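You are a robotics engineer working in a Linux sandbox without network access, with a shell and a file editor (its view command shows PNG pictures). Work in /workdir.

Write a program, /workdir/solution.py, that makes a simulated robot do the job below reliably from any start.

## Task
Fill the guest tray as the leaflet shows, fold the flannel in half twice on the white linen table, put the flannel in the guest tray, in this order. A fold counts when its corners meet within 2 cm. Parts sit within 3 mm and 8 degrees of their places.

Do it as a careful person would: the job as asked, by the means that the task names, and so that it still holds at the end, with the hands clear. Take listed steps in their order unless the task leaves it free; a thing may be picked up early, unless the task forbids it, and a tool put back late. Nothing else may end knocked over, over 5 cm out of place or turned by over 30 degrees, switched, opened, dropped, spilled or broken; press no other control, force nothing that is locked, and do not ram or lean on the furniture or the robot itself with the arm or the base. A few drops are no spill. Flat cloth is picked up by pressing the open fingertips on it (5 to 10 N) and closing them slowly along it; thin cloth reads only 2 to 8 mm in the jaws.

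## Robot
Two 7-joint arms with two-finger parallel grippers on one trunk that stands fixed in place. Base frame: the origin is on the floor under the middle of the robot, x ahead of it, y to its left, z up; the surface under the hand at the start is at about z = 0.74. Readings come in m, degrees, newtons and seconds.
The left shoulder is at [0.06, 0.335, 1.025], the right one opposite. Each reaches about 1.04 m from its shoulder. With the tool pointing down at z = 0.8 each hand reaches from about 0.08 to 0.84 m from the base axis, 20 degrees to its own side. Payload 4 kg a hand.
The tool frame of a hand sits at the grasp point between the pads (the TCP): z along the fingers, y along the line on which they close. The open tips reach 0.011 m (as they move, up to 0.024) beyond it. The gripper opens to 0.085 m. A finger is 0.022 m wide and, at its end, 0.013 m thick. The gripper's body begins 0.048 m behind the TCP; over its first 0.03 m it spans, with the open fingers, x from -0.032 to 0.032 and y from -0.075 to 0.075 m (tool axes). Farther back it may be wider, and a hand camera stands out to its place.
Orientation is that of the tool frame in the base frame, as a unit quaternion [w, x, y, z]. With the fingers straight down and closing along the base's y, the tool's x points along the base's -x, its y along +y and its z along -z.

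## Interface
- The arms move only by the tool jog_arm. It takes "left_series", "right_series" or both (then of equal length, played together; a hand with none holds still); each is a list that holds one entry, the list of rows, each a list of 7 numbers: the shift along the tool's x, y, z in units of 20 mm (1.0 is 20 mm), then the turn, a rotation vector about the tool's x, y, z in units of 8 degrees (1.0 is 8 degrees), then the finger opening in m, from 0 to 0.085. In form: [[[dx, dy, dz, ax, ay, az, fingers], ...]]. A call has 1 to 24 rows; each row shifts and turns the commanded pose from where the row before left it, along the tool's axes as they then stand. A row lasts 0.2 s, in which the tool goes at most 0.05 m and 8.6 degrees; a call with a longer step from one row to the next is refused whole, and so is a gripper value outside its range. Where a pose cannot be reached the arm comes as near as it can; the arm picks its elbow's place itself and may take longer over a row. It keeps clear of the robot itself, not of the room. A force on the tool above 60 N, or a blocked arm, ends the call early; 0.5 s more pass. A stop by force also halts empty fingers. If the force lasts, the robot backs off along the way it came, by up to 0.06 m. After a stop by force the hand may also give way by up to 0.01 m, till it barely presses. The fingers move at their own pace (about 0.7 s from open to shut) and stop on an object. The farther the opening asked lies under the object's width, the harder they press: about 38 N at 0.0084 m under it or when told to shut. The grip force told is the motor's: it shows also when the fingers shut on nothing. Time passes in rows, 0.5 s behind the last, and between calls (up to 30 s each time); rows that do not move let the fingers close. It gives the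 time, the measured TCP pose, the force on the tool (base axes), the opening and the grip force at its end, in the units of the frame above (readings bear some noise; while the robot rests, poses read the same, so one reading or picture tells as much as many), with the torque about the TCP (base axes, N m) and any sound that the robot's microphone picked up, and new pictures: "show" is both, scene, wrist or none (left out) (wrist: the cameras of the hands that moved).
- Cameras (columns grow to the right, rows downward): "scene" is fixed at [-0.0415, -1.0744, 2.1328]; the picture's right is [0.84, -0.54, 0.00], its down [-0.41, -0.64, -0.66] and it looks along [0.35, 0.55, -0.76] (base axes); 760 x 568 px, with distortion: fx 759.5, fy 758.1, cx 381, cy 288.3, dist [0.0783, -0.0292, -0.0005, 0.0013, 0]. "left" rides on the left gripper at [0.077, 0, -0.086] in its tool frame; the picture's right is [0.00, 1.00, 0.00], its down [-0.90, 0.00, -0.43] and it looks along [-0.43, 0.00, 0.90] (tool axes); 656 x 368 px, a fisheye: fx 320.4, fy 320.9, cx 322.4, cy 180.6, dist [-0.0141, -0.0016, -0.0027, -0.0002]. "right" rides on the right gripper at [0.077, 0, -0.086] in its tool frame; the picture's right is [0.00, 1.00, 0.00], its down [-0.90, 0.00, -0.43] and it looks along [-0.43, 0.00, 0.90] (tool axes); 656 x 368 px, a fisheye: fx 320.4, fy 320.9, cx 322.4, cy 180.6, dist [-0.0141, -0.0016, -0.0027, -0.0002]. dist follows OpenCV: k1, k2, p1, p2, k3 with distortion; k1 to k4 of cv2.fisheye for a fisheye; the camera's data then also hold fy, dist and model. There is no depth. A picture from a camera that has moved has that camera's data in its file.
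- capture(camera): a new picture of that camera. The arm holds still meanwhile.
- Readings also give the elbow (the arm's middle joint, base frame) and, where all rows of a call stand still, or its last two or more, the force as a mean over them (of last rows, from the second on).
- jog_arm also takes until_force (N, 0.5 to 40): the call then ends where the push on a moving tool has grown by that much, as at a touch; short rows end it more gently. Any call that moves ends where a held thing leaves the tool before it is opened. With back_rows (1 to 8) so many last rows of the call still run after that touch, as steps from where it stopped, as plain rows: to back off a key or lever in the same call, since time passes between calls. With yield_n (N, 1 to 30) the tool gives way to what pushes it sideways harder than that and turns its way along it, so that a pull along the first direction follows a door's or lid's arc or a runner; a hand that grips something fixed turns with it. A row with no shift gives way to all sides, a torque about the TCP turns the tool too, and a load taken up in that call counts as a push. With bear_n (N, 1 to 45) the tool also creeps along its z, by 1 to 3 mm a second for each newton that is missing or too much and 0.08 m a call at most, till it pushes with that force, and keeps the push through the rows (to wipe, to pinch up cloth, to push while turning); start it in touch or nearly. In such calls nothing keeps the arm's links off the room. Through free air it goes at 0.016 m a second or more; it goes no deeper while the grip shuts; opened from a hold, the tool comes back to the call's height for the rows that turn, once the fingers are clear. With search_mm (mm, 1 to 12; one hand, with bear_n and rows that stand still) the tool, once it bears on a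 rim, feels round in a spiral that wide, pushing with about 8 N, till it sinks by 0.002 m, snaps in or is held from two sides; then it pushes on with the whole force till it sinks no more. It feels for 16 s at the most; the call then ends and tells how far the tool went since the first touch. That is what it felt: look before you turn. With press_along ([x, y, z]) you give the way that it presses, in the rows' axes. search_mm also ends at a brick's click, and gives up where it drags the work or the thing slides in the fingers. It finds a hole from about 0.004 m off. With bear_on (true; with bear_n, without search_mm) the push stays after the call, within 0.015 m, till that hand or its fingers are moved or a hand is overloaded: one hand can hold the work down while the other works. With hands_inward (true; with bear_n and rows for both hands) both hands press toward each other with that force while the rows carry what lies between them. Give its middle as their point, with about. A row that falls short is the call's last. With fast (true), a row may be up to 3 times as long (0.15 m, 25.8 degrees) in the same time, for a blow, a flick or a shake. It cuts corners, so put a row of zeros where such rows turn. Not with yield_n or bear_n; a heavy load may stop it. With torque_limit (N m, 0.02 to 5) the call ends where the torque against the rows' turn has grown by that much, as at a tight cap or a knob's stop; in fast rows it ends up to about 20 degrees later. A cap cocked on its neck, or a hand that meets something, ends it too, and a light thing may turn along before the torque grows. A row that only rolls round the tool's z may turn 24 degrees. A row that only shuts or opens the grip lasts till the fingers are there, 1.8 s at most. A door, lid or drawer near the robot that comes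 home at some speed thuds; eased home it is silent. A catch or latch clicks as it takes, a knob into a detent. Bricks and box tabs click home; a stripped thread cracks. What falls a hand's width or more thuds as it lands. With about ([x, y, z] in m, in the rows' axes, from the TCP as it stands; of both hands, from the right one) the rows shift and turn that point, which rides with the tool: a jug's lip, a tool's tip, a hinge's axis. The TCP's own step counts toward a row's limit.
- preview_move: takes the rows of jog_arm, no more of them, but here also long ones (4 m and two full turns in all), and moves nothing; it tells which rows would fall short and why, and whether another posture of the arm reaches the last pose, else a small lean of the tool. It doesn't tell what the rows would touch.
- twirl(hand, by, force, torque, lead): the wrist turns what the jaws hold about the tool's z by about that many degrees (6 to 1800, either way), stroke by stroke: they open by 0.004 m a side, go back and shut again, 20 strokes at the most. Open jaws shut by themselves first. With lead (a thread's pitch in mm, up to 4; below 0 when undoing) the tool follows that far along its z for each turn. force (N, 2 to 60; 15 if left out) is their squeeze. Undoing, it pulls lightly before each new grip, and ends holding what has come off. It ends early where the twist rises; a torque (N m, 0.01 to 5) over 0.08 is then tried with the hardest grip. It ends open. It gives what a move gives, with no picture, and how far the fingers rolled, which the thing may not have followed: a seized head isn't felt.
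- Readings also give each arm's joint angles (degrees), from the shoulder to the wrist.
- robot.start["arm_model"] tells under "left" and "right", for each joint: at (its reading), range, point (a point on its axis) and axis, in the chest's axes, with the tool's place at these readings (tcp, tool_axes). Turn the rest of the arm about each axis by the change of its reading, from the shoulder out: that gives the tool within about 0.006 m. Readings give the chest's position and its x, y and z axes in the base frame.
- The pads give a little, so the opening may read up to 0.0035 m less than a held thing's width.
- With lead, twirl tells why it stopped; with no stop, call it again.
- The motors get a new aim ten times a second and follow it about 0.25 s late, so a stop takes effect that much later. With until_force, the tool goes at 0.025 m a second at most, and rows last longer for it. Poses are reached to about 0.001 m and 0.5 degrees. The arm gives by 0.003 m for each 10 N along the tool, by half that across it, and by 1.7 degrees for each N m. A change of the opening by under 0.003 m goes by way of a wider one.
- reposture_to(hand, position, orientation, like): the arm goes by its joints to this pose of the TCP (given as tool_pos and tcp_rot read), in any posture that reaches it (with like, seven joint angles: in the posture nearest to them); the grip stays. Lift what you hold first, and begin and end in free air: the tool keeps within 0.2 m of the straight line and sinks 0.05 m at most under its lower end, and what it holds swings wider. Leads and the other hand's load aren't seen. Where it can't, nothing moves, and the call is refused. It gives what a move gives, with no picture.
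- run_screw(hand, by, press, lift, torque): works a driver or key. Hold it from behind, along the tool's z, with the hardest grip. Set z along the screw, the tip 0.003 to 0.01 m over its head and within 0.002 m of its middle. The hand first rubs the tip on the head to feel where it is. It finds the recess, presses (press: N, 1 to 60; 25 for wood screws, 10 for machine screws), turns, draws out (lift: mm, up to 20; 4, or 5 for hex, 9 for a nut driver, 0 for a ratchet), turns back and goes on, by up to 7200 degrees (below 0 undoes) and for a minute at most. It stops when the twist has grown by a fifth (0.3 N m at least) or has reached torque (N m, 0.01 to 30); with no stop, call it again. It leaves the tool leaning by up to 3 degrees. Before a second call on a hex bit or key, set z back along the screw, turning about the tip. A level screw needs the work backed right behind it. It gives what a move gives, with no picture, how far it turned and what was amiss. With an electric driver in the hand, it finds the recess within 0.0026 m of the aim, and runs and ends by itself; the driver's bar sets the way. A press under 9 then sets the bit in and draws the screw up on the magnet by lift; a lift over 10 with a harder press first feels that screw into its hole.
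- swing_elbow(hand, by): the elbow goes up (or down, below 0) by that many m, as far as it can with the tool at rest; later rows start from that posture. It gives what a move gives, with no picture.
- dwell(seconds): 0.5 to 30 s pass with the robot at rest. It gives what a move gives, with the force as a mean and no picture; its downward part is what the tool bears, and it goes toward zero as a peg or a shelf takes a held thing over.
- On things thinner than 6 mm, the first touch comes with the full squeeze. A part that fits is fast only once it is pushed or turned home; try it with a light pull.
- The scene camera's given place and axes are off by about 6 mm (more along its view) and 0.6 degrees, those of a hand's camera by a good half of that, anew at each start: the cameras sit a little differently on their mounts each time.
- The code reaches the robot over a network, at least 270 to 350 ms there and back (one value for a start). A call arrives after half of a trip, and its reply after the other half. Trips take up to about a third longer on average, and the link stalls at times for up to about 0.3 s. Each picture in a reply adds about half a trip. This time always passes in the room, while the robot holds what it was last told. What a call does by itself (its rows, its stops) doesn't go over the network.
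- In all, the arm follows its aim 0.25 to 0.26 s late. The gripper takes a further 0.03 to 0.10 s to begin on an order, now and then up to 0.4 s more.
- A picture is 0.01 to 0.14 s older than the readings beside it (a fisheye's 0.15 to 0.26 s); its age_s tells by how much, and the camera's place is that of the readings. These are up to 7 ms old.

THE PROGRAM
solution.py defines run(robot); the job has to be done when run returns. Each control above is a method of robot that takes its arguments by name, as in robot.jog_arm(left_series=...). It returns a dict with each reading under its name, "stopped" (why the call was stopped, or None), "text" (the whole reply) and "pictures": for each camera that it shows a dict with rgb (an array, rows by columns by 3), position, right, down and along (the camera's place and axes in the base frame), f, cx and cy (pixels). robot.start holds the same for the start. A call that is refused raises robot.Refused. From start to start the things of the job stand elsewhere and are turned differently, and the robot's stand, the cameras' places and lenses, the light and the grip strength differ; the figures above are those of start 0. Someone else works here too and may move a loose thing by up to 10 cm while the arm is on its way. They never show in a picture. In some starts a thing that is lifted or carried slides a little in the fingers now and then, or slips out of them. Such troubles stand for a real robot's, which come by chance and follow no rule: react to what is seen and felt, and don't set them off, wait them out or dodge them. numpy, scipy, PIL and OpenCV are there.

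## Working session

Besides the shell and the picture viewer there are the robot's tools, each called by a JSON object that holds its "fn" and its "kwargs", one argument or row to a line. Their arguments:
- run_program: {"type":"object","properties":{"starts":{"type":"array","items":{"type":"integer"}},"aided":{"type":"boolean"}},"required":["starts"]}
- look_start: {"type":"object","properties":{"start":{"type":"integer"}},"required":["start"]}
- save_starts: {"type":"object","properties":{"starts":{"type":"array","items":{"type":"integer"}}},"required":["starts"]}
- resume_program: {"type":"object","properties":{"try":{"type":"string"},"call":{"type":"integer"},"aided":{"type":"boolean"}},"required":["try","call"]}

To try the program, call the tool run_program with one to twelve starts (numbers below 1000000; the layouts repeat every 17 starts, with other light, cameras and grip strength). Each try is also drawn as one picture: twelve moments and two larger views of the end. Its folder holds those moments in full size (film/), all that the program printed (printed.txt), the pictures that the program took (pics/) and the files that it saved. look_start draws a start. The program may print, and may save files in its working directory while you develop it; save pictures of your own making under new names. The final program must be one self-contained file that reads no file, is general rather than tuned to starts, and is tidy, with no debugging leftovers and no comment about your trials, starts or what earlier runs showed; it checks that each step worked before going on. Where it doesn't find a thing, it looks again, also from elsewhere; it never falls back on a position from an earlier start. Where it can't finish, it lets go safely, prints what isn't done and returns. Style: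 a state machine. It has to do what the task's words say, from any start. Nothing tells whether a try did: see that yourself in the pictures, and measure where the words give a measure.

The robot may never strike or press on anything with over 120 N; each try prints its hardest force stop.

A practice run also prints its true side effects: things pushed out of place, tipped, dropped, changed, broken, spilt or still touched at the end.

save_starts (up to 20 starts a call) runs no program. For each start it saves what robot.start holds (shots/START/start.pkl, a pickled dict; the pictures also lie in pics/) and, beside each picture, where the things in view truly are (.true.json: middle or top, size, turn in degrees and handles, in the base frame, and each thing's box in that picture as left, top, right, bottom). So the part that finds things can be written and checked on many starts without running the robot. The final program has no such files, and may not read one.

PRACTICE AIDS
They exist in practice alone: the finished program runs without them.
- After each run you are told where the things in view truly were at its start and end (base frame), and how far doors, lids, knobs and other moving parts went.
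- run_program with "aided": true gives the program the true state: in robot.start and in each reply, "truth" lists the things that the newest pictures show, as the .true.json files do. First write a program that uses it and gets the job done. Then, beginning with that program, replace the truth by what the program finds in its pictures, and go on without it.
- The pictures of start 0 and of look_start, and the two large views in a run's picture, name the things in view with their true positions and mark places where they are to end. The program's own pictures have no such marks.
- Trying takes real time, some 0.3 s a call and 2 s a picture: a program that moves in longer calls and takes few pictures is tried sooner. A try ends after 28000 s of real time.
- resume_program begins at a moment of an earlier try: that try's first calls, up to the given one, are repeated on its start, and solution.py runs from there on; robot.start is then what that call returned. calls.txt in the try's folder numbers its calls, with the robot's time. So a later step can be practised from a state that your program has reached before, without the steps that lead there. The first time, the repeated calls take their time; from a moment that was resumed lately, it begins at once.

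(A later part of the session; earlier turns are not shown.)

View /workdir/tmp/a.png

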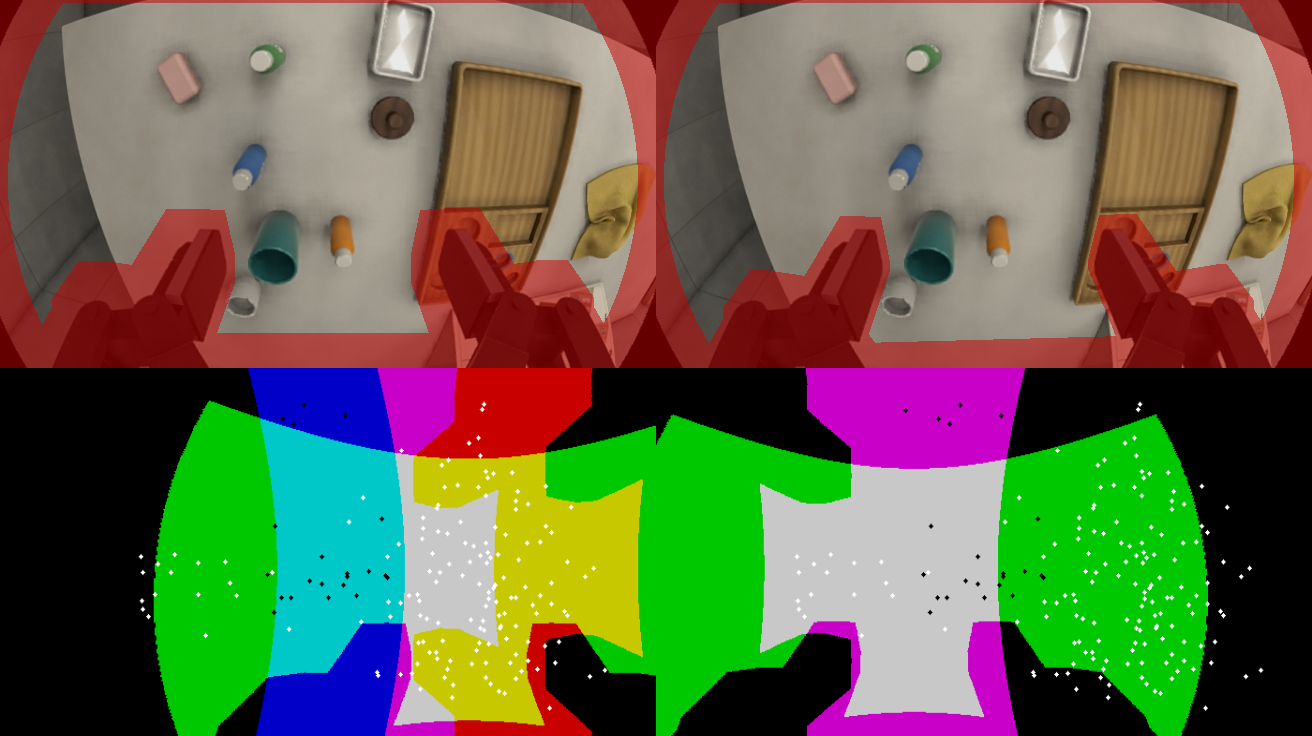

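```bash
cd /workdir; ls; ls dev runs
```

```text
dev
pics
runs
shots
solution.py
start0
tmp
dev:
build.sh
cam0.py
crop.py
fit0.py
lib0.py
p1_geometry.py
p2_plan.py
p3_view.py
p6_motion.py
show.py
sol.py
t_plan.py

runs:
002_start8
003_start0
004_start14
005_start14
006_start14
007_start14
008_start14
009_start14
010_start14
011_start14
012_start14
013_start8
014_start14
015_start14
016_start14
017_start14
018_start14
019_start14
```

```bash
cd /workdir; cat dev/p1_geometry.py; cat dev/p2_plan.py
```

```text
"""Fills the guest tray, folds the flannel twice and lays it into the tray.

Everything is found anew with the two hand cameras, which are first calibrated on
the tray.  Lengths are in metres and angles in degrees, in the base frame.
"""
from collections import namedtuple
from dataclasses import dataclass, field
from itertools import product

import cv2
import numpy as np
from scipy.spatial.transform import Rotation

# ---------------------------------------------------------------------------
# Geometry
# ---------------------------------------------------------------------------

TABLE = 0.74
UP = np.array([0.0, 0.0, 1.0])
SIDE = {"left": 1, "right": -1}
OTHER = {"left": "right", "right": "left"}


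def rot(axis, degrees):
    c, s = np.cos(np.radians(degrees)), np.sin(np.radians(degrees))
    i, j = {"x": (1, 2), "y": (2, 0), "z": (0, 1)}[axis]
    turn = np.eye(3)
    turn[i, i], turn[i, j], turn[j, i], turn[j, j] = c, -s, s, c
    return turn


def heading(degrees):
    return np.array([np.cos(np.radians(degrees)), np.sin(np.radians(degrees)), 0.0])


def azimuth(vector):
    return float(np.degrees(np.arctan2(vector[1], vector[0])))


def wrap(degrees, period=360.0):
    return (degrees + period / 2) % period - period / 2


def unit(vector):
    return vector / (np.linalg.norm(vector, axis=-1, keepdims=True) + 1e-12)


def on_table(xy, height=0.0):
    return np.array([xy[0], xy[1], TABLE + height])


class Pose:
    """A rigid placement: position p and rotation matrix R."""

    def __init__(self, p=(0, 0, 0), R=np.eye(3)):
        self.p, self.R = np.array(p, float), R

    def __call__(self, points):
        return np.asarray(points) @ self.R.T + self.p

    def __mul__(self, other):
        return Pose(self(other.p), self.R @ other.R)

    def inverse(self):
        return Pose(-self.p @ self.R, self.R.T)

    def shifted(self, shift):
        return Pose(self.p + shift, self.R)

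    def raised(self, height):
        return self.shifted(UP * height)

    @property
    def yaw(self):
        return azimuth(self.R[:, 0])

    @property
    def lean(self):
        return float(np.degrees(np.arccos(np.clip(self.R[2, 2], -1, 1))))

    def angle_to(self, other):
        cosine = (np.trace(self.R.T @ other.R) - 1) / 2
        return float(np.degrees(np.arccos(np.clip(cosine, -1, 1))))


def upright(xy, yaw=0.0, height=0.0):
    return Pose(on_table(xy, height), rot("z", yaw))


def pointing(facing, tilt=0.0, roll=0.0):
    """Tool rotation: fingers down, camera side towards the azimuth `facing`.

    `tilt` swings the fingers towards the camera side, `roll` to the left of it.
    """
    return rot("z", facing) @ rot("x", roll) @ rot("y", -tilt) @ np.diag([1.0, -1.0, -1.0])


# ---------------------------------------------------------------------------
# The things of the job
# ---------------------------------------------------------------------------

# An upright prism over a rounded rectangle; `wall` makes it hollow.
Prism = namedtuple("Prism", "half_x half_y corner top wall", defaults=[0.0])
# Where the pads take a part, in its frame: the height of their lowest corner, the
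# place, the azimuths the hand may face (None: any), the width held and a price.
Grip = namedtuple("Grip", "low xy facings width price")


def cylinder(radius, top, wall=0.0):
    return Prism(radius, radius, radius, top, wall)


def loop(half_x, half_y, corner, z, spacing=0.003):
    """Evenly spaced points round a rounded rectangle at the height z."""
    turn = np.radians(np.arange(0.5, 360, 1.0))
    rays = np.c_[np.cos(turn), np.sin(turn)]
    line = np.sign(rays) * [half_x - corner, half_y - corner] + corner * rays
    line = np.vstack([line, line[:1]])
    along = np.r_[0, np.cumsum(np.linalg.norm(np.diff(line, axis=0), axis=1))]
    at = np.linspace(0, along[-1], max(16, int(along[-1] / spacing)), endpoint=False)
    return np.c_[np.interp(at, along, line[:, 0]), np.interp(at, along, line[:, 1]), np.full(len(at), z)]


def circle(radius, z):
    return loop(radius, radius, radius, z, 0.002)


def lathe(*profile):
    return np.vstack([circle(radius, z) for radius, z in profile])


@dataclass
class Part:
    name: str
    seat: tuple               # (u, v, z) of its foot in the tray's frame
    depth: float              # how far its foot sinks under the mouth of its seat
    bodies: list              # convex point clouds whose outlines show in pictures
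    rims: list                # closed edges that show from above
    prisms: list              # what the hand has to keep clear of
    grips: list
    hue: str = ""
    oblong: bool = False
    drop: float = 0.0         # it is let go this far over its seat
    pose: Pose = field(default=None, repr=False)

    @property
    def height(self):
        return max(prism.top for prism in self.prisms)


def bottle(name, u, v):
    return Part(f"{name} bottle", (u, v, 0.006), 0.012,
                [lathe((0.013, 0.0), (0.014, 0.002), (0.014, 0.059), (0.0125, 0.064), (0.009, 0.067)),
                 lathe((0.0095, 0.067), (0.0095, 0.079))], [],
                [cylinder(0.014, 0.065), cylinder(0.0095, 0.08)],
                [Grip(0.030, (0, 0), None, 0.028, 0.0), Grip(0.039, (0, 0), None, 0.028, 0.3)], name)


def leaflet_steps():
    """The parts in the order of the leaflet's steps; within a step the order is free."""
    jar = Part("jar", (0.1324, -0.0607, 0.006), 0.012,
               [lathe((0.023, 0.0), (0.024, 0.002), (0.024, 0.0455))],
               [circle(0.024, 0.0455), circle(0.0208, 0.0455)], [cylinder(0.024, 0.046)],
               [Grip(0.017, (0, 0), None, 0.048, 0.0), Grip(0.026, (0, 0), None, 0.048, 0.3)])
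    lid = Part("lid", (0.1324, -0.0607, 0.045), 0.007,
               [lathe((0.02, 0.0), (0.025, 0.007), (0.025, 0.014)), lathe((0.0085, 0.015), (0.0085, 0.029))], [],
               [cylinder(0.025, 0.015), cylinder(0.0085, 0.03)],
               [Grip(0.017, (0, 0), None, 0.017, 0.0)], "brown")
    tumbler = Part("tumbler", (0.0479, -0.0524, 0.006), 0.012,
                   [lathe((0.0255, 0.0), (0.0265, 0.002), (0.0283, 0.084))], [], [cylinder(0.0285, 0.085)],
                   [Grip(0.045, (0, 0), None, 0.056, 0.0), Grip(0.06, (0, 0), None, 0.056, 0.3)], "teal")
    dish = Part("dish", (0.048, 0.0404, 0.006), 0.012,
                [np.vstack([loop(0.043, 0.028, 0.009, z) for z in (0.002, 0.025)])],
                [loop(0.043, 0.028, 0.009, 0.025), loop(0.039, 0.024, 0.005, 0.025)],
                [Prism(0.043, 0.028, 0.009, 0.026, 0.004), Prism(0.043, 0.028, 0.009, 0.012)],
                [Grip(0.0145, (x, 0), (0, 180), 0.056, abs(x) * 30) for x in (0, -0.014, 0.014, -0.024, 0.024)]
                + [Grip(0.0145, (x, y), (0, 180), 0.004, 0.8 + abs(x) * 30)
                   for x in (0, -0.015, 0.015) for y in (-0.026, 0.026)]
                + [Grip(0.0145, (x, 0), (90, -90), 0.004, 1.2) for x in (-0.041, 0.041)], oblong=True)
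    soap = Part("soap", (0.048, 0.0404, 0.018), 0.014,
                [np.vstack([loop(0.028 - inset, 0.018 - inset, 0.007 - inset, z) for inset, z in
                            ((0.0045, 0.0), (0.0015, 0.002), (0, 0.006), (0, 0.016), (0.0015, 0.02), (0.0045, 0.022))])],
                [], [Prism(0.028, 0.018, 0.007, 0.022)],
                [Grip(0.009, (x, 0), (0, 180), 0.036, abs(x) * 40) for x in (0, -0.012, 0.012)]
                + [Grip(0.009, (0, 0), (90, -90), 0.056, 0.2)], "pink", oblong=True, drop=0.0065)
    bottles = [bottle("green", 0.1502, 0.002), bottle("blue", 0.1078, 0.0363), bottle("orange", 0.1502, 0.0706)]
    return [bottles, [jar], [lid], [tumbler], [dish], [soap]]


# The tray's frame: u runs from the flannel's compartment to the pockets, v to the left.
TRAY_HALF = np.array([0.1802, 0.1005])
TRAY_FLOOR = 0.006
COMPARTMENT = np.array([-0.081, 0.0, TRAY_FLOOR])
RINGS = {"orange": (0.1502, 0.0706), "green": (0.1502, 0.002), "blue": (0.1078, 0.0363)}
RING_HEIGHT = 0.0184
TRAY_PRISMS = [((0, 0, 0), Prism(0.18, 0.1, 0.006, 0.028, 0.006)),
               ((0, 0, 0), Prism(0.18, 0.1, 0.006, TRAY_FLOOR)),
               ((0.093, 0, 0), Prism(0.081, 0.094, 0.0, 0.018))]
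LEAFLET_FOOT = 0.46           # the leaflet stands at least this far behind the table's edge
LEAFLET_SLOPE = 0.55          # and leans back by this much for each metre of height


# ---------------------------------------------------------------------------
# The arms and the hands
# ---------------------------------------------------------------------------

UPPER_ARM, FOREARM, WRIST_TO_TCP = 0.421, 0.314, 0.3095
CAMERA = np.array([0.077, 0.0, -0.086])
CAMERA_AXIS = unit(np.array([-0.43, 0.0, 0.903]))
WIDE = 0.085
PAD_HALF = 0.011


def shoulder(hand):
    return np.array([0.06, 0.335 * SIDE[hand], 1.025])


def posture(hand, tool):
    """The joint angles with the elbow up, and the wrist's distance from the shoulder."""
    mirror = np.diag([1.0, -SIDE[hand], 1.0])
    wrist = mirror @ (tool.p - WRIST_TO_TCP * tool.R[:, 2] - shoulder(hand))
    span = np.linalg.norm(wrist)
    bend = np.arccos(np.clip((span ** 2 - UPPER_ARM ** 2 - FOREARM ** 2) / (2 * UPPER_ARM * FOREARM), -1, 1))
    lift = np.arccos(wrist[2] / span) - np.arctan2(FOREARM * np.sin(bend), UPPER_ARM + FOREARM * np.cos(bend))
    q1, q2, q4 = azimuth(wrist), np.degrees(lift), np.degrees(bend)
    rest = (rot("z", q1) @ rot("y", q2 + q4)).T @ mirror @ tool.R @ mirror @ rot("z", 180)
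    q5 = wrap(-azimuth(rest[:, 2]), 180)
    rest = rot("z", q5) @ rest
    q6 = np.degrees(np.arctan2(rest[0, 2], rest[2, 2]))
    q7 = -azimuth((rot("y", -q6) @ rest)[:, 0])
    return np.array([q1, q2, 0.0, q4, q5, q6, q7]), span


def strain(hand, tool):
    """How awkward a tool pose is for the arm: near 0 when easy, infinite when out of reach."""
    q, span = posture(hand, tool)
    roll = abs(q[6]) if abs(q[5]) > 30 else abs(wrap(q[4] + q[6]))
    if not 0.28 < span < 0.725 or abs(q[5]) > 110 or roll > 150 or abs(q[0]) > 85:
        return np.inf
    excess = np.array([(span - 0.70) / 0.02, (0.34 - span) / 0.06, (abs(q[5]) - 95) / 15,
                       (15 - abs(q[5])) / 25, (roll - 100) / 40, (abs(q[4]) - 50) / 50])
    return float(np.sum(np.maximum(excess, 0) ** 2) + 0.1 * (roll / 100) ** 2)


def tip_reach(opening):
    """How far the fingertips reach beyond the TCP."""
    return np.sqrt(0.0575 ** 2 - (opening / 2 - 0.0055) ** 2) - 0.033


def hand_boxes(opening):
    """The hand as boxes (x, y and z ranges) in the tool's frame."""
    y, tip = opening / 2, tip_reach(opening)
    finger = [((-PAD_HALF, PAD_HALF), (y, y + 0.013), (tip - 0.04, tip)),
              ((-0.016, 0.016), (y, y + 0.029), (tip - 0.057, tip - 0.04)),
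              ((-0.014, 0.014), (0.055, 0.073), (-0.09, -0.032))]
    mirrored = [(xs, (-ys[1], -ys[0]), zs) for xs, ys, zs in finger]
    return finger + mirrored + [((-0.02, 0.02), (-0.05, 0.05), (-0.068, -0.046)),
                                ((-0.032, 0.032), (-0.04, 0.04), (-0.095, -0.068)),
                                ((-0.053, -0.028), (-0.018, 0.018), (-0.112, -0.075)),
                                ((0.058, 0.094), (-0.016, 0.016), (-0.11, -0.076)),
                                ((0.03, 0.079), (-0.048, 0.048), (-0.153, -0.133)),
                                ((-0.038, 0.038), (-0.038, 0.038), (-0.2, -0.095))]


def hand_points(opening):
    """Points all over the hand's surface."""
    points = []
    for box in hand_boxes(opening):
        spacing = 0.012 if box[2][1] > -0.06 else 0.024
        ticks = [np.linspace(low, high, int(np.ceil((high - low) / spacing - 0.1)) + 1) for low, high in box]
        points += [point for point in product(*ticks) if any(c in ends for c, ends in zip(point, box))]
    return np.array(points)


def facing_of(tool):
    """The azimuth of the hand's camera side, whatever the tilt."""
    return azimuth(tool.R[:, 1]) + 90


def sweep(hand, start, goal, wrist_roll=None):
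    """Poses from start to goal that turn the way round which the last joint allows."""
    def bearing(tool):
        return azimuth(tool.p - WRIST_TO_TCP * tool.R[:, 2] - shoulder(hand))

    first, last = (wrap(facing_of(tool) - bearing(tool)) for tool in (start, goal))
    if wrist_roll is not None and abs(first) > 110 and first * wrist_roll * SIDE[hand] > 0:
        first -= 360 * np.sign(first)
    turn = last - first + wrap(bearing(goal) - bearing(start))
    rest = Rotation.from_matrix((rot("z", turn) @ start.R).T @ goal.R).as_rotvec()
    count = int(max(abs(turn) / 30, np.linalg.norm(goal.p - start.p) / 0.12, np.linalg.norm(rest) / 0.5)) + 1
    return [Pose(start.p + s * (goal.p - start.p),
                 rot("z", s * turn) @ start.R @ Rotation.from_rotvec(s * rest).as_matrix())
            for s in np.arange(1, count + 1) / count]


# ---------------------------------------------------------------------------
# Planning a carry
# ---------------------------------------------------------------------------

TILTS = (0, 15, 25, 35, 45, 55)
CRUISE = TABLE + 0.115        # the hand and its load pass over everything at this height
PICK_PLAY, PLACE_PLAY = 0.018, 0.007   # how much wider than the part the fingers open

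Carry = namedtuple("Carry", "price hand grip pick place seat")


def distance_to(prism, points):
    """The distance of points, given in the prism's frame, from it (below 0 inside)."""
    over = np.abs(points[..., :2]) - [prism.half_x - prism.corner, prism.half_y - prism.corner]
    side = np.linalg.norm(np.maximum(over, 0), axis=-1) + np.minimum(over.max(-1), 0) - prism.corner
    if prism.wall:
        side = np.abs(side + prism.wall / 2) - prism.wall / 2
    above = points[..., 2] - prism.top
    return np.hypot(np.maximum(side, 0), np.maximum(above, 0)) + np.minimum(np.maximum(side, above), 0)


class Clutter:
    """What stands on the table, as the hand has to see it."""

    def __init__(self, table_edge):
        self.table_edge = table_edge
        self.items = []

    def add(self, pose, prisms, slack=0.0):
        """`slack` tells how much nearer than usual the hand may come."""
        self.items += [(pose, prism, slack) for prism in prisms]

    def clearance(self, points, target):
        """The least distance from each set of points (..., n, 3) to anything."""
        height = points[..., 2] - TABLE
        foot = max(self.table_edge + LEAFLET_FOOT, target[0] + 0.045)
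        least = np.minimum(height + 0.008, 0.87 * (foot + LEAFLET_SLOPE * height - points[..., 0]))
        for pose, prism, slack in self.items:
            if np.linalg.norm((pose.p - target)[:2]) < 0.25 + max(prism[:2]):
                least = np.minimum(least, distance_to(prism, pose.inverse()(points)) + slack)
        return least.min(-1)


def grasp(grip, facing, tilt):
    """The tool's pose in the part's frame."""
    R = pointing(facing, tilt)
    bite = 0.011 if grip.low > 0.02 else 0.006
    height = grip.low + bite * np.cos(np.radians(tilt)) + PAD_HALF * np.sin(np.radians(tilt))
    return Pose(np.array([*grip.xy, height]) - (tip_reach(grip.width) - bite) * R[:, 2], R)


def aloft(tool, part_pose):
    """The tool lifted till the part in it is at cruising height."""
    return tool.raised(CRUISE - part_pose.p[2])


def grasp_prices(hand, part, pose, tools, opening, clutter):
    """The price of each tool pose for taking the part at `pose`, or leaving it there."""
    prices = np.array([max(strain(hand, tool), strain(hand, aloft(tool, pose))) for tool in tools])
    usable = np.flatnonzero(np.isfinite(prices))
    if len(usable):
        shape = hand_points(opening)
        points = np.array([tools[i](shape) for i in usable])
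        room = clutter.clearance(points, pose.p)
        inside = np.min([distance_to(prism, pose.inverse()(points)).min(-1) for prism in part.prisms], axis=0)
        prices[usable] += np.where((room < 0.003) | (inside < 0.001), np.inf,
                                   (np.maximum(0.013 - room, 0) / 0.006) ** 2)
    return prices


def plan_carry(hand, part, source, seats, clutter):
    """The cheapest way for a hand to bring the part from `source` to one of the poses `seats`."""
    options = []
    for grip, tilt in product(part.grips, TILTS):
        facings = grip.facings or np.arange(0, 360, 10)
        holds = [grasp(grip, facing, tilt) for facing in facings]
        picks = [source * hold for hold in holds]
        pick_prices = grasp_prices(hand, part, source, picks, min(WIDE, grip.width + PICK_PLAY), clutter)
        if not np.isfinite(pick_prices).any():
            continue
        for seat in seats:
            places = [seat.raised(part.drop) * hold for hold in holds]
            place_prices = grasp_prices(hand, part, seat, places, grip.width + PLACE_PLAY, clutter)
            pairs = ([(i, i) for i in range(len(holds))] if grip.facings else
                     product(np.argsort(pick_prices)[:4], np.argsort(place_prices)[:4]))
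            for i, j in pairs:
                turn = abs(wrap(facing_of(picks[i]) - facing_of(places[j])))
                price = grip.price + tilt / 50 + turn / 400 + pick_prices[i] + place_prices[j]
                if np.isfinite(price):
                    goal = Pose(seat.p, places[j].R @ holds[i].R.T)
                    options.append(Carry(price, hand, grip, picks[i], places[j], goal))
    for option in sorted(options, key=lambda option: option.price):
        way = sweep(hand, aloft(option.pick, source), aloft(option.place, option.seat))
        if all(np.isfinite(strain(hand, tool)) for tool in way):
            return option
    return None
```

```bash
cd /workdir; cat dev/p3_view.py; cat dev/p6_motion.py; cat dev/build.sh; cat dev/fit0.py; cat dev/cam0.py
```

```text
# ---------------------------------------------------------------------------
# Pictures
# ---------------------------------------------------------------------------

def gaze(target, facing, distance, slant=0.0):
    """The tool pose whose camera looks at `target`; `slant` swings the look towards `facing`."""
    R = pointing(facing, np.degrees(np.arcsin(-CAMERA_AXIS[0])) + slant)
    return Pose(np.asarray(target) - R @ (distance * CAMERA_AXIS + CAMERA), R)


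class Camera:
    """What is learnt about one hand camera: how it sits on its mount, and its colour cast."""

    def __init__(self):
        self.mount = np.zeros(6)
        self.white = None


def nudge(step):
    """The small motion given by a shift and a rotation vector."""
    return Pose(step[:3], Rotation.from_rotvec(step[3:]).as_matrix())


class View:
    """One picture of a hand camera."""

    def __init__(self, picture, camera, tool, opening):
        self.rgb, self.camera, self.tool = np.asarray(picture["rgb"]), camera, tool
        self.given = Pose(picture["position"], np.array([picture[k] for k in ("right", "down", "along")]).T)
        self.focal = np.array([picture["f"], picture["fy"]])
        self.centre = np.array([picture["cx"], picture["cy"]])
        self.warp = np.r_[np.asarray(picture["dist"])[::-1], 1.0]
        red, green, blue = cv2.split(np.log(cv2.GaussianBlur(self.rgb.astype(np.float32), (0, 0), 0.7) + 6))
        self.tones = np.dstack([(red + green + blue) / 3, red - green, (red + green) / 2 - blue])
        self.opening = opening
        self.clear = self.clear_of_hand()

    @property
    def pose(self):
        return self.given * nudge(self.camera.mount)

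    def project(self, points, mount=None):
        pose = self.pose if mount is None else self.given * nudge(mount)
        local = pose.inverse()(points)
        radius = np.hypot(local[..., 0], local[..., 1]) + 1e-12
        angle = np.arctan2(radius, local[..., 2])
        bent = angle * np.polyval(self.warp, np.minimum(angle, 1.3) ** 2)
        return local[..., :2] * (bent / radius)[..., None] * self.focal + self.centre

    def silhouette(self, clouds, grow=0):
        """The pixels covered by convex clouds of points."""
        mask = np.zeros(self.rgb.shape[:2], np.uint8)
        for cloud in clouds:
            cv2.fillConvexPoly(mask, cv2.convexHull(np.round(self.project(cloud)).astype(np.int32)), 1)
        return cv2.dilate(mask, np.ones((2 * grow + 1,) * 2, np.uint8)) > 0

    def clear_of_hand(self):
        """The pixels that show the room rather than the hand or the lens's rim."""
        y, tip = self.opening / 2, tip_reach(self.opening)
        clouds = [self.tool(list(product(*box))) for box in hand_boxes(self.opening)[:6]]
        clouds.append(self.tool(list(product((-0.02, 0.02), (-0.035, 0.035), (-0.052, -0.07)))))
        for side in (-1, 1):
            link = [(x, side * at, z) for x in (-0.019, 0.019) for at, z in
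                    ((y, tip - 0.044), (y + 0.014, tip - 0.044), (0.006, -0.077), (0.02, -0.077))]
            clouds.append(self.tool(link))
        rows, columns = np.indices(self.rgb.shape[:2])
        inside = np.hypot(columns - self.centre[0], rows - self.centre[1]) < 315
        inside[:3] = inside[-3:] = False
        return inside & ~self.silhouette(clouds, 4 if self.camera.mount.any() else 14)

    def sample(self, image, pixels):
        flat = pixels.reshape(-1, 2).astype(np.float32)
        padded = np.resize(flat, (-(-len(flat) // 1024), 1024, 2))
        values = cv2.remap(image, padded[..., 0], padded[..., 1], cv2.INTER_LINEAR)
        return values.reshape(-1, *image.shape[2:])[:len(flat)].reshape(pixels.shape[:-1] + image.shape[2:])

    def sees(self, pixels, mask=None):
        return self.sample((self.clear if mask is None else mask).astype(np.uint8), pixels) > 0


# ---------------------------------------------------------------------------
# Moving
# ---------------------------------------------------------------------------

PARK = {hand: Pose((0.42, 0.5 * side, 1.02), pointing(0)) for hand, side in SIDE.items()}


class Setback(Exception):
    """A step did not turn out as it should."""


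class Arms:
    """The robot's controls, in terms of poses."""

    def __init__(self, robot):
        self.robot, self.reply = robot, robot.start
        self.cameras = {hand: Camera() for hand in SIDE}
        self.opening = {hand: min(WIDE, self.gap(hand)) for hand in SIDE}
        self.aim = {hand: self.tool(hand) for hand in SIDE}

    def tool(self, hand):
        w, x, y, z = self.reply[f"{hand}_tcp_rot"]
        return Pose(self.reply[f"{hand}_tool_pos"], Rotation.from_quat([x, y, z, w]).as_matrix())

    def gap(self, hand):
        return self.reply[f"{hand}_finger_gap"]

    def joints(self, hand):
        return self.reply[f"{hand}_joint angles"]

    def view(self, hand):
        return View(self.reply["pictures"][hand], self.cameras[hand], self.tool(hand), self.gap(hand))

    def take(self, reply, hands, aims=None):
        """Notes a reply.  The commanded pose is not told, so it is tracked against the readings."""
        self.reply = reply
        for hand in hands:
            tool = self.tool(hand)
            near = aims and np.linalg.norm(aims[hand].p - tool.p) < 0.003
            self.aim[hand] = Pose((aims[hand].p + tool.p) / 2, tool.R) if near else tool

    def follow(self, ways, step=0.04, still=0, look=False, **options):
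        """Moves the hands together through their waypoints and tells whether they got to the end.

        A waypoint is a pose, or a pose and the opening to have on the way to it.
        """
        poses = {hand: self.aim[hand] for hand in ways}
        rows = {hand: [] for hand in ways}
        for points in zip(*ways.values()):
            legs = {}
            for hand, point in zip(ways, points):
                goal, opening = point if isinstance(point, tuple) else (point, self.opening[hand])
                legs[hand] = (goal.p - poses[hand].p, Rotation.from_matrix(poses[hand].R.T @ goal.R).as_rotvec())
                self.opening[hand] = opening
            count = max(1, *(int(np.ceil(max(np.linalg.norm(shift) / step, np.linalg.norm(turn) / np.radians(8))))
                             for shift, turn in legs.values()))
            for (hand, (shift, turn)), _ in product(legs.items(), range(count)):
                local = np.r_[poses[hand].R.T @ shift, turn] / count
                poses[hand] = poses[hand] * nudge(local)
                rows[hand].append(([*(local[:3] / 0.02), *(np.degrees(local[3:]) / 8), self.opening[hand]], poses[hand]))
        for hand in ways:
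            rows[hand] += [([0] * 6 + [self.opening[hand]], poses[hand])] * max(still, 3 * look)
        total = len(rows[hand])
        calls = np.array_split(np.arange(total), -(-total // 24))
        for call in calls:
            series = {f"{hand}_series": [[[float(v) for v in rows[hand][i][0]] for i in call]] for hand in ways}
            if look and call is calls[-1]:
                series["show"] = "wrist"
            aims = {hand: rows[hand][call[-1]][1] for hand in ways}
            self.take(self.robot.jog_arm(**series, **options), ways, aims)
            astray = any(np.linalg.norm(self.tool(hand).p - aim.p) > 0.012 or self.tool(hand).angle_to(aim) > 4
                         for hand, aim in aims.items())
            if self.reply["stopped"] or (astray and "bear_n" not in options):
                return False
        return True

    def move(self, ways, **options):
        if not self.follow(ways, **options):
            raise Setback(self.reply["stopped"] or "an arm fell short")

    def touch(self, hand, goal, force=3.0):
        """Moves slowly towards `goal` and tells whether something was met on the way."""
        return not self.follow({hand: [goal]}, step=0.01, until_force=force)

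    def grip(self, hand, opening, still=2, look=False):
        self.follow({hand: [(self.aim[hand], opening)]}, still=still, look=look)

    def way_to(self, hand, goal, floor=0.0):
        """Waypoints to `goal` that keep the TCP at the height `floor` or above on the way."""
        start = self.aim[hand]
        high = [pose.raised(max(0.0, floor - pose.p[2])) for pose in (start, goal)]
        q = self.joints(hand)
        way = sweep(hand, *high, wrist_roll=q[6] + q[4] * np.cos(np.radians(q[5])))
        return [high[0]] * (floor > start.p[2]) + way + [goal] * (floor > goal.p[2])

    def travel(self, goals, floor=CRUISE + 0.035, opening=None, look=False):
        """Takes the hands to their goals through free air, mending an arm's posture if need be."""
        ways = {hand: self.way_to(hand, goal, floor) for hand, goal in goals.items()}
        length = max(map(len, ways.values()))
        ways = {hand: [(pose, self.opening[hand] if opening is None else opening)
                       for pose in way + way[-1:] * (length - len(way))] for hand, way in ways.items()}
        arrived = self.follow(ways, look=look)
        if self.reply["stopped"]:
            raise Setback(self.reply["stopped"])
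        if any([self.mend_posture(hand, goal, floor, arrived) for hand, goal in goals.items()]) or not arrived:
            self.move({hand: [goal] for hand, goal in goals.items()}, look=look)

    def mend_posture(self, hand, goal, floor, arrived):
        """Raises a drooping elbow and unwinds a twisted wrist; tells whether the arm was moved."""
        q = self.joints(hand)
        if arrived and abs(q[2]) < 65 and abs(q[4]) < 125 and abs(q[6]) < 165:
            return False
        self.take(self.robot.swing_elbow(hand=hand, by=0.4), [hand])
        q = self.joints(hand)
        high = goal.raised(max(0.0, floor + 0.05 - goal.p[2]))
        if abs(q[4]) < 125 and abs(q[6]) < 165 and (arrived or self.follow({hand: self.way_to(hand, goal, floor)})):
            return True
        self.follow({hand: [self.aim[hand].raised(max(0.0, floor + 0.05 - self.aim[hand].p[2]))]})
        x, y, z, w = Rotation.from_matrix(high.R).as_quat()
        try:
            self.take(self.robot.reposture_to(hand=hand, position=high.p.tolist(), orientation=[w, x, y, z],
                                              like=posture(hand, high)[0].tolist()), [hand])
        except self.robot.Refused as refusal:
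            raise Setback(f"the {hand} arm cannot get there ({refusal})")
        return True
cd /workdir && cat dev/p[1-9]_*.py > solution.py && cp solution.py dev/sol.py
import sys; sys.path.insert(0,'/workdir/dev')
from cam0 import *
from scipy.spatial.transform import Rotation as Rot
from scipy.optimize import least_squares
from scipy.ndimage import map_coordinates
def proj(c,P,m):
    q=(np.asarray(P,float)-c['position'])@np.array([c['right'],c['down'],c['along']]).T
    q=Rot.from_rotvec(m[3:]).apply(q.reshape(-1,3)).reshape(q.shape)+m[:3]
    k=c['dist']; r=np.hypot(q[...,0],q[...,1])+1e-12; th=np.arctan2(r,q[...,2]); t2=np.minimum(th,1.3)**2
    s=th*(1+t2*(k[0]+t2*(k[1]+t2*(k[2]+t2*k[3]))))/r
    return np.stack([c['f']*q[...,0]*s+c['cx'],c['fy']*q[...,1]*s+c['cy']],-1)
def samp(im,uv):
    sh=uv.shape[:-1]; uv=uv.reshape(1,-1,2).astype(np.float32)
    return np.stack([map_coordinates(im[...,k],[uv[0,:,1],uv[0,:,0]],order=1,mode='nearest') for k in range(3)],-1).reshape(*sh,3)
def edges(c,uv,n,rng):
    s=np.arange(-rng-1,rng+1.01,.5)
    pr=samp(c['L'],uv[:,None]+s[None,:,None]*n[:,None])
    d=pr[:,2:]-pr[:,:-2]; s=s[1:-1]
    g=np.sqrt(d[...,0]**2*.3+d[...,1]**2*4+d[...,2]**2*4)
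    i=np.argmax((g*np.exp(-.5*(s/rng)**2))[:,1:-1],1)+1; j=np.arange(len(i))
    a,b,e=g[j,i-1],g[j,i],g[j,i+1]
    ok=(b>=a)&(b>=e)&(b>.03)
    off=s[i]+.5*np.clip(.5*(a-e)/np.minimum(a-2*b+e,-1e-9),-.5,.5)
    return off,ok
def prep(c):
    L=np.log(cv2.GaussianBlur(c['rgb'].astype(np.float32),(0,0),.7)+8)
    c['L']=np.dstack([L.mean(-1),(L[...,0]-L[...,1]),(L[...,0]+L[...,1])/2-L[...,2]])
    m=np.ones(c['rgb'].shape[:2],np.uint8); 
    cv2.fillPoly(m,[np.array([[192,220],[236,220],[236,290],[210,368],[30,368],[60,285],[140,270]]),np.array([[430,220],[480,220],[530,270],[610,285],[640,368],[455,368],[430,290]])],0)
    m[335:]=0; m[:4]=0; yy,xx=np.mgrid[:368,:656]; m[np.hypot(xx-322,yy-180)>315]=0
    c['ok']=m; return c
def vis(c,uv):
    u=np.round(uv).astype(int); ok=(u[:,0]>=0)&(u[:,0]<656)&(u[:,1]>=0)&(u[:,1]<368)
    ok[ok]=c['ok'][u[ok,1],u[ok,0]]>0; return ok
import numpy as np, cv2, json, pickle
def project(c, P):
    P = np.asarray(P, float)
    Rm = np.array([c['right'], c['down'], c['along']], float)
    q = (P - np.asarray(c['position'])) @ Rm.T
    k = c['dist']
    if c['model'] == 'fisheye':
        r = np.hypot(q[..., 0], q[..., 1]) + 1e-12
        th = np.arctan2(r, q[..., 2]); t2 = th * th
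        s = th * (1 + t2 * (k[0] + t2 * (k[1] + t2 * (k[2] + t2 * k[3])))) / r
        x, y = q[..., 0] * s, q[..., 1] * s
        bad = th > 1.3
    else:
        x, y = q[..., 0] / q[..., 2], q[..., 1] / q[..., 2]
        r2 = x * x + y * y
        bad = (q[..., 2] < 0) | (r2 > 1.5)
        s = 1 + r2 * (k[0] + r2 * (k[1] + r2 * k[4]))
        x, y = x * s + 2 * k[2] * x * y + k[3] * (r2 + 2 * x * x), y * s + k[2] * (r2 + 2 * y * y) + 2 * k[3] * x * y
    uv = np.stack([c['f'] * x + c['cx'], c['fy'] * y + c['cy']], -1)
    uv[bad] = -1e3
    return uv
def ortho(c, centre, z, w, h, res=.001, yaw=-90):
    "picture x = direction yaw; picture up = yaw+90"
    a = np.radians(yaw); ex = np.array([np.cos(a), np.sin(a)]); ey = np.array([-np.sin(a), np.cos(a)])
    u = (np.arange(int(w / res)) + .5) * res - w / 2; v = h / 2 - (np.arange(int(h / res)) + .5) * res
    U, V = np.meshgrid(u, v)
    P = np.asarray(centre[:2]) + U[..., None] * ex + V[..., None] * ey
    uv = project(c, np.dstack([P, np.full(U.shape, z)])).astype(np.float32)
    f = lambda p: (int(round(((np.array(p[:2]) - centre[:2]) @ ex + w / 2) / res)), int(round((h / 2 - (np.array(p[:2]) - centre[:2]) @ ey) / res)))
    return cv2.remap(c['rgb'], uv[..., 0], uv[..., 1], cv2.INTER_CUBIC), f
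def load(f):
    c = json.load(open(f[:-4] + '.json')); c['rgb'] = cv2.imread(f)[..., ::-1].copy(); return c
def truth(i):
    T = {}
    for c in ('scene', 'left', 'right'):
        for t in json.load(open(f'/workdir/shots/{i}/pics/000_{c}.true.json'))['things']:
            T[t['name'] + ('_top' if 'top' in t else '')] = t
    return T
def start(i): return pickle.load(open(f'/workdir/shots/{i}/start.pkl', 'rb'))
def save(n, im): cv2.imwrite('/workdir/tmp/' + n + '.png', np.ascontiguousarray(im[..., ::-1]))
def grid(ims, n):
    ims = list(ims) + [np.zeros_like(ims[0])] * (-len(ims) % n)
    return np.vstack([np.hstack(ims[i:i + n]) for i in range(0, len(ims), n)])
```

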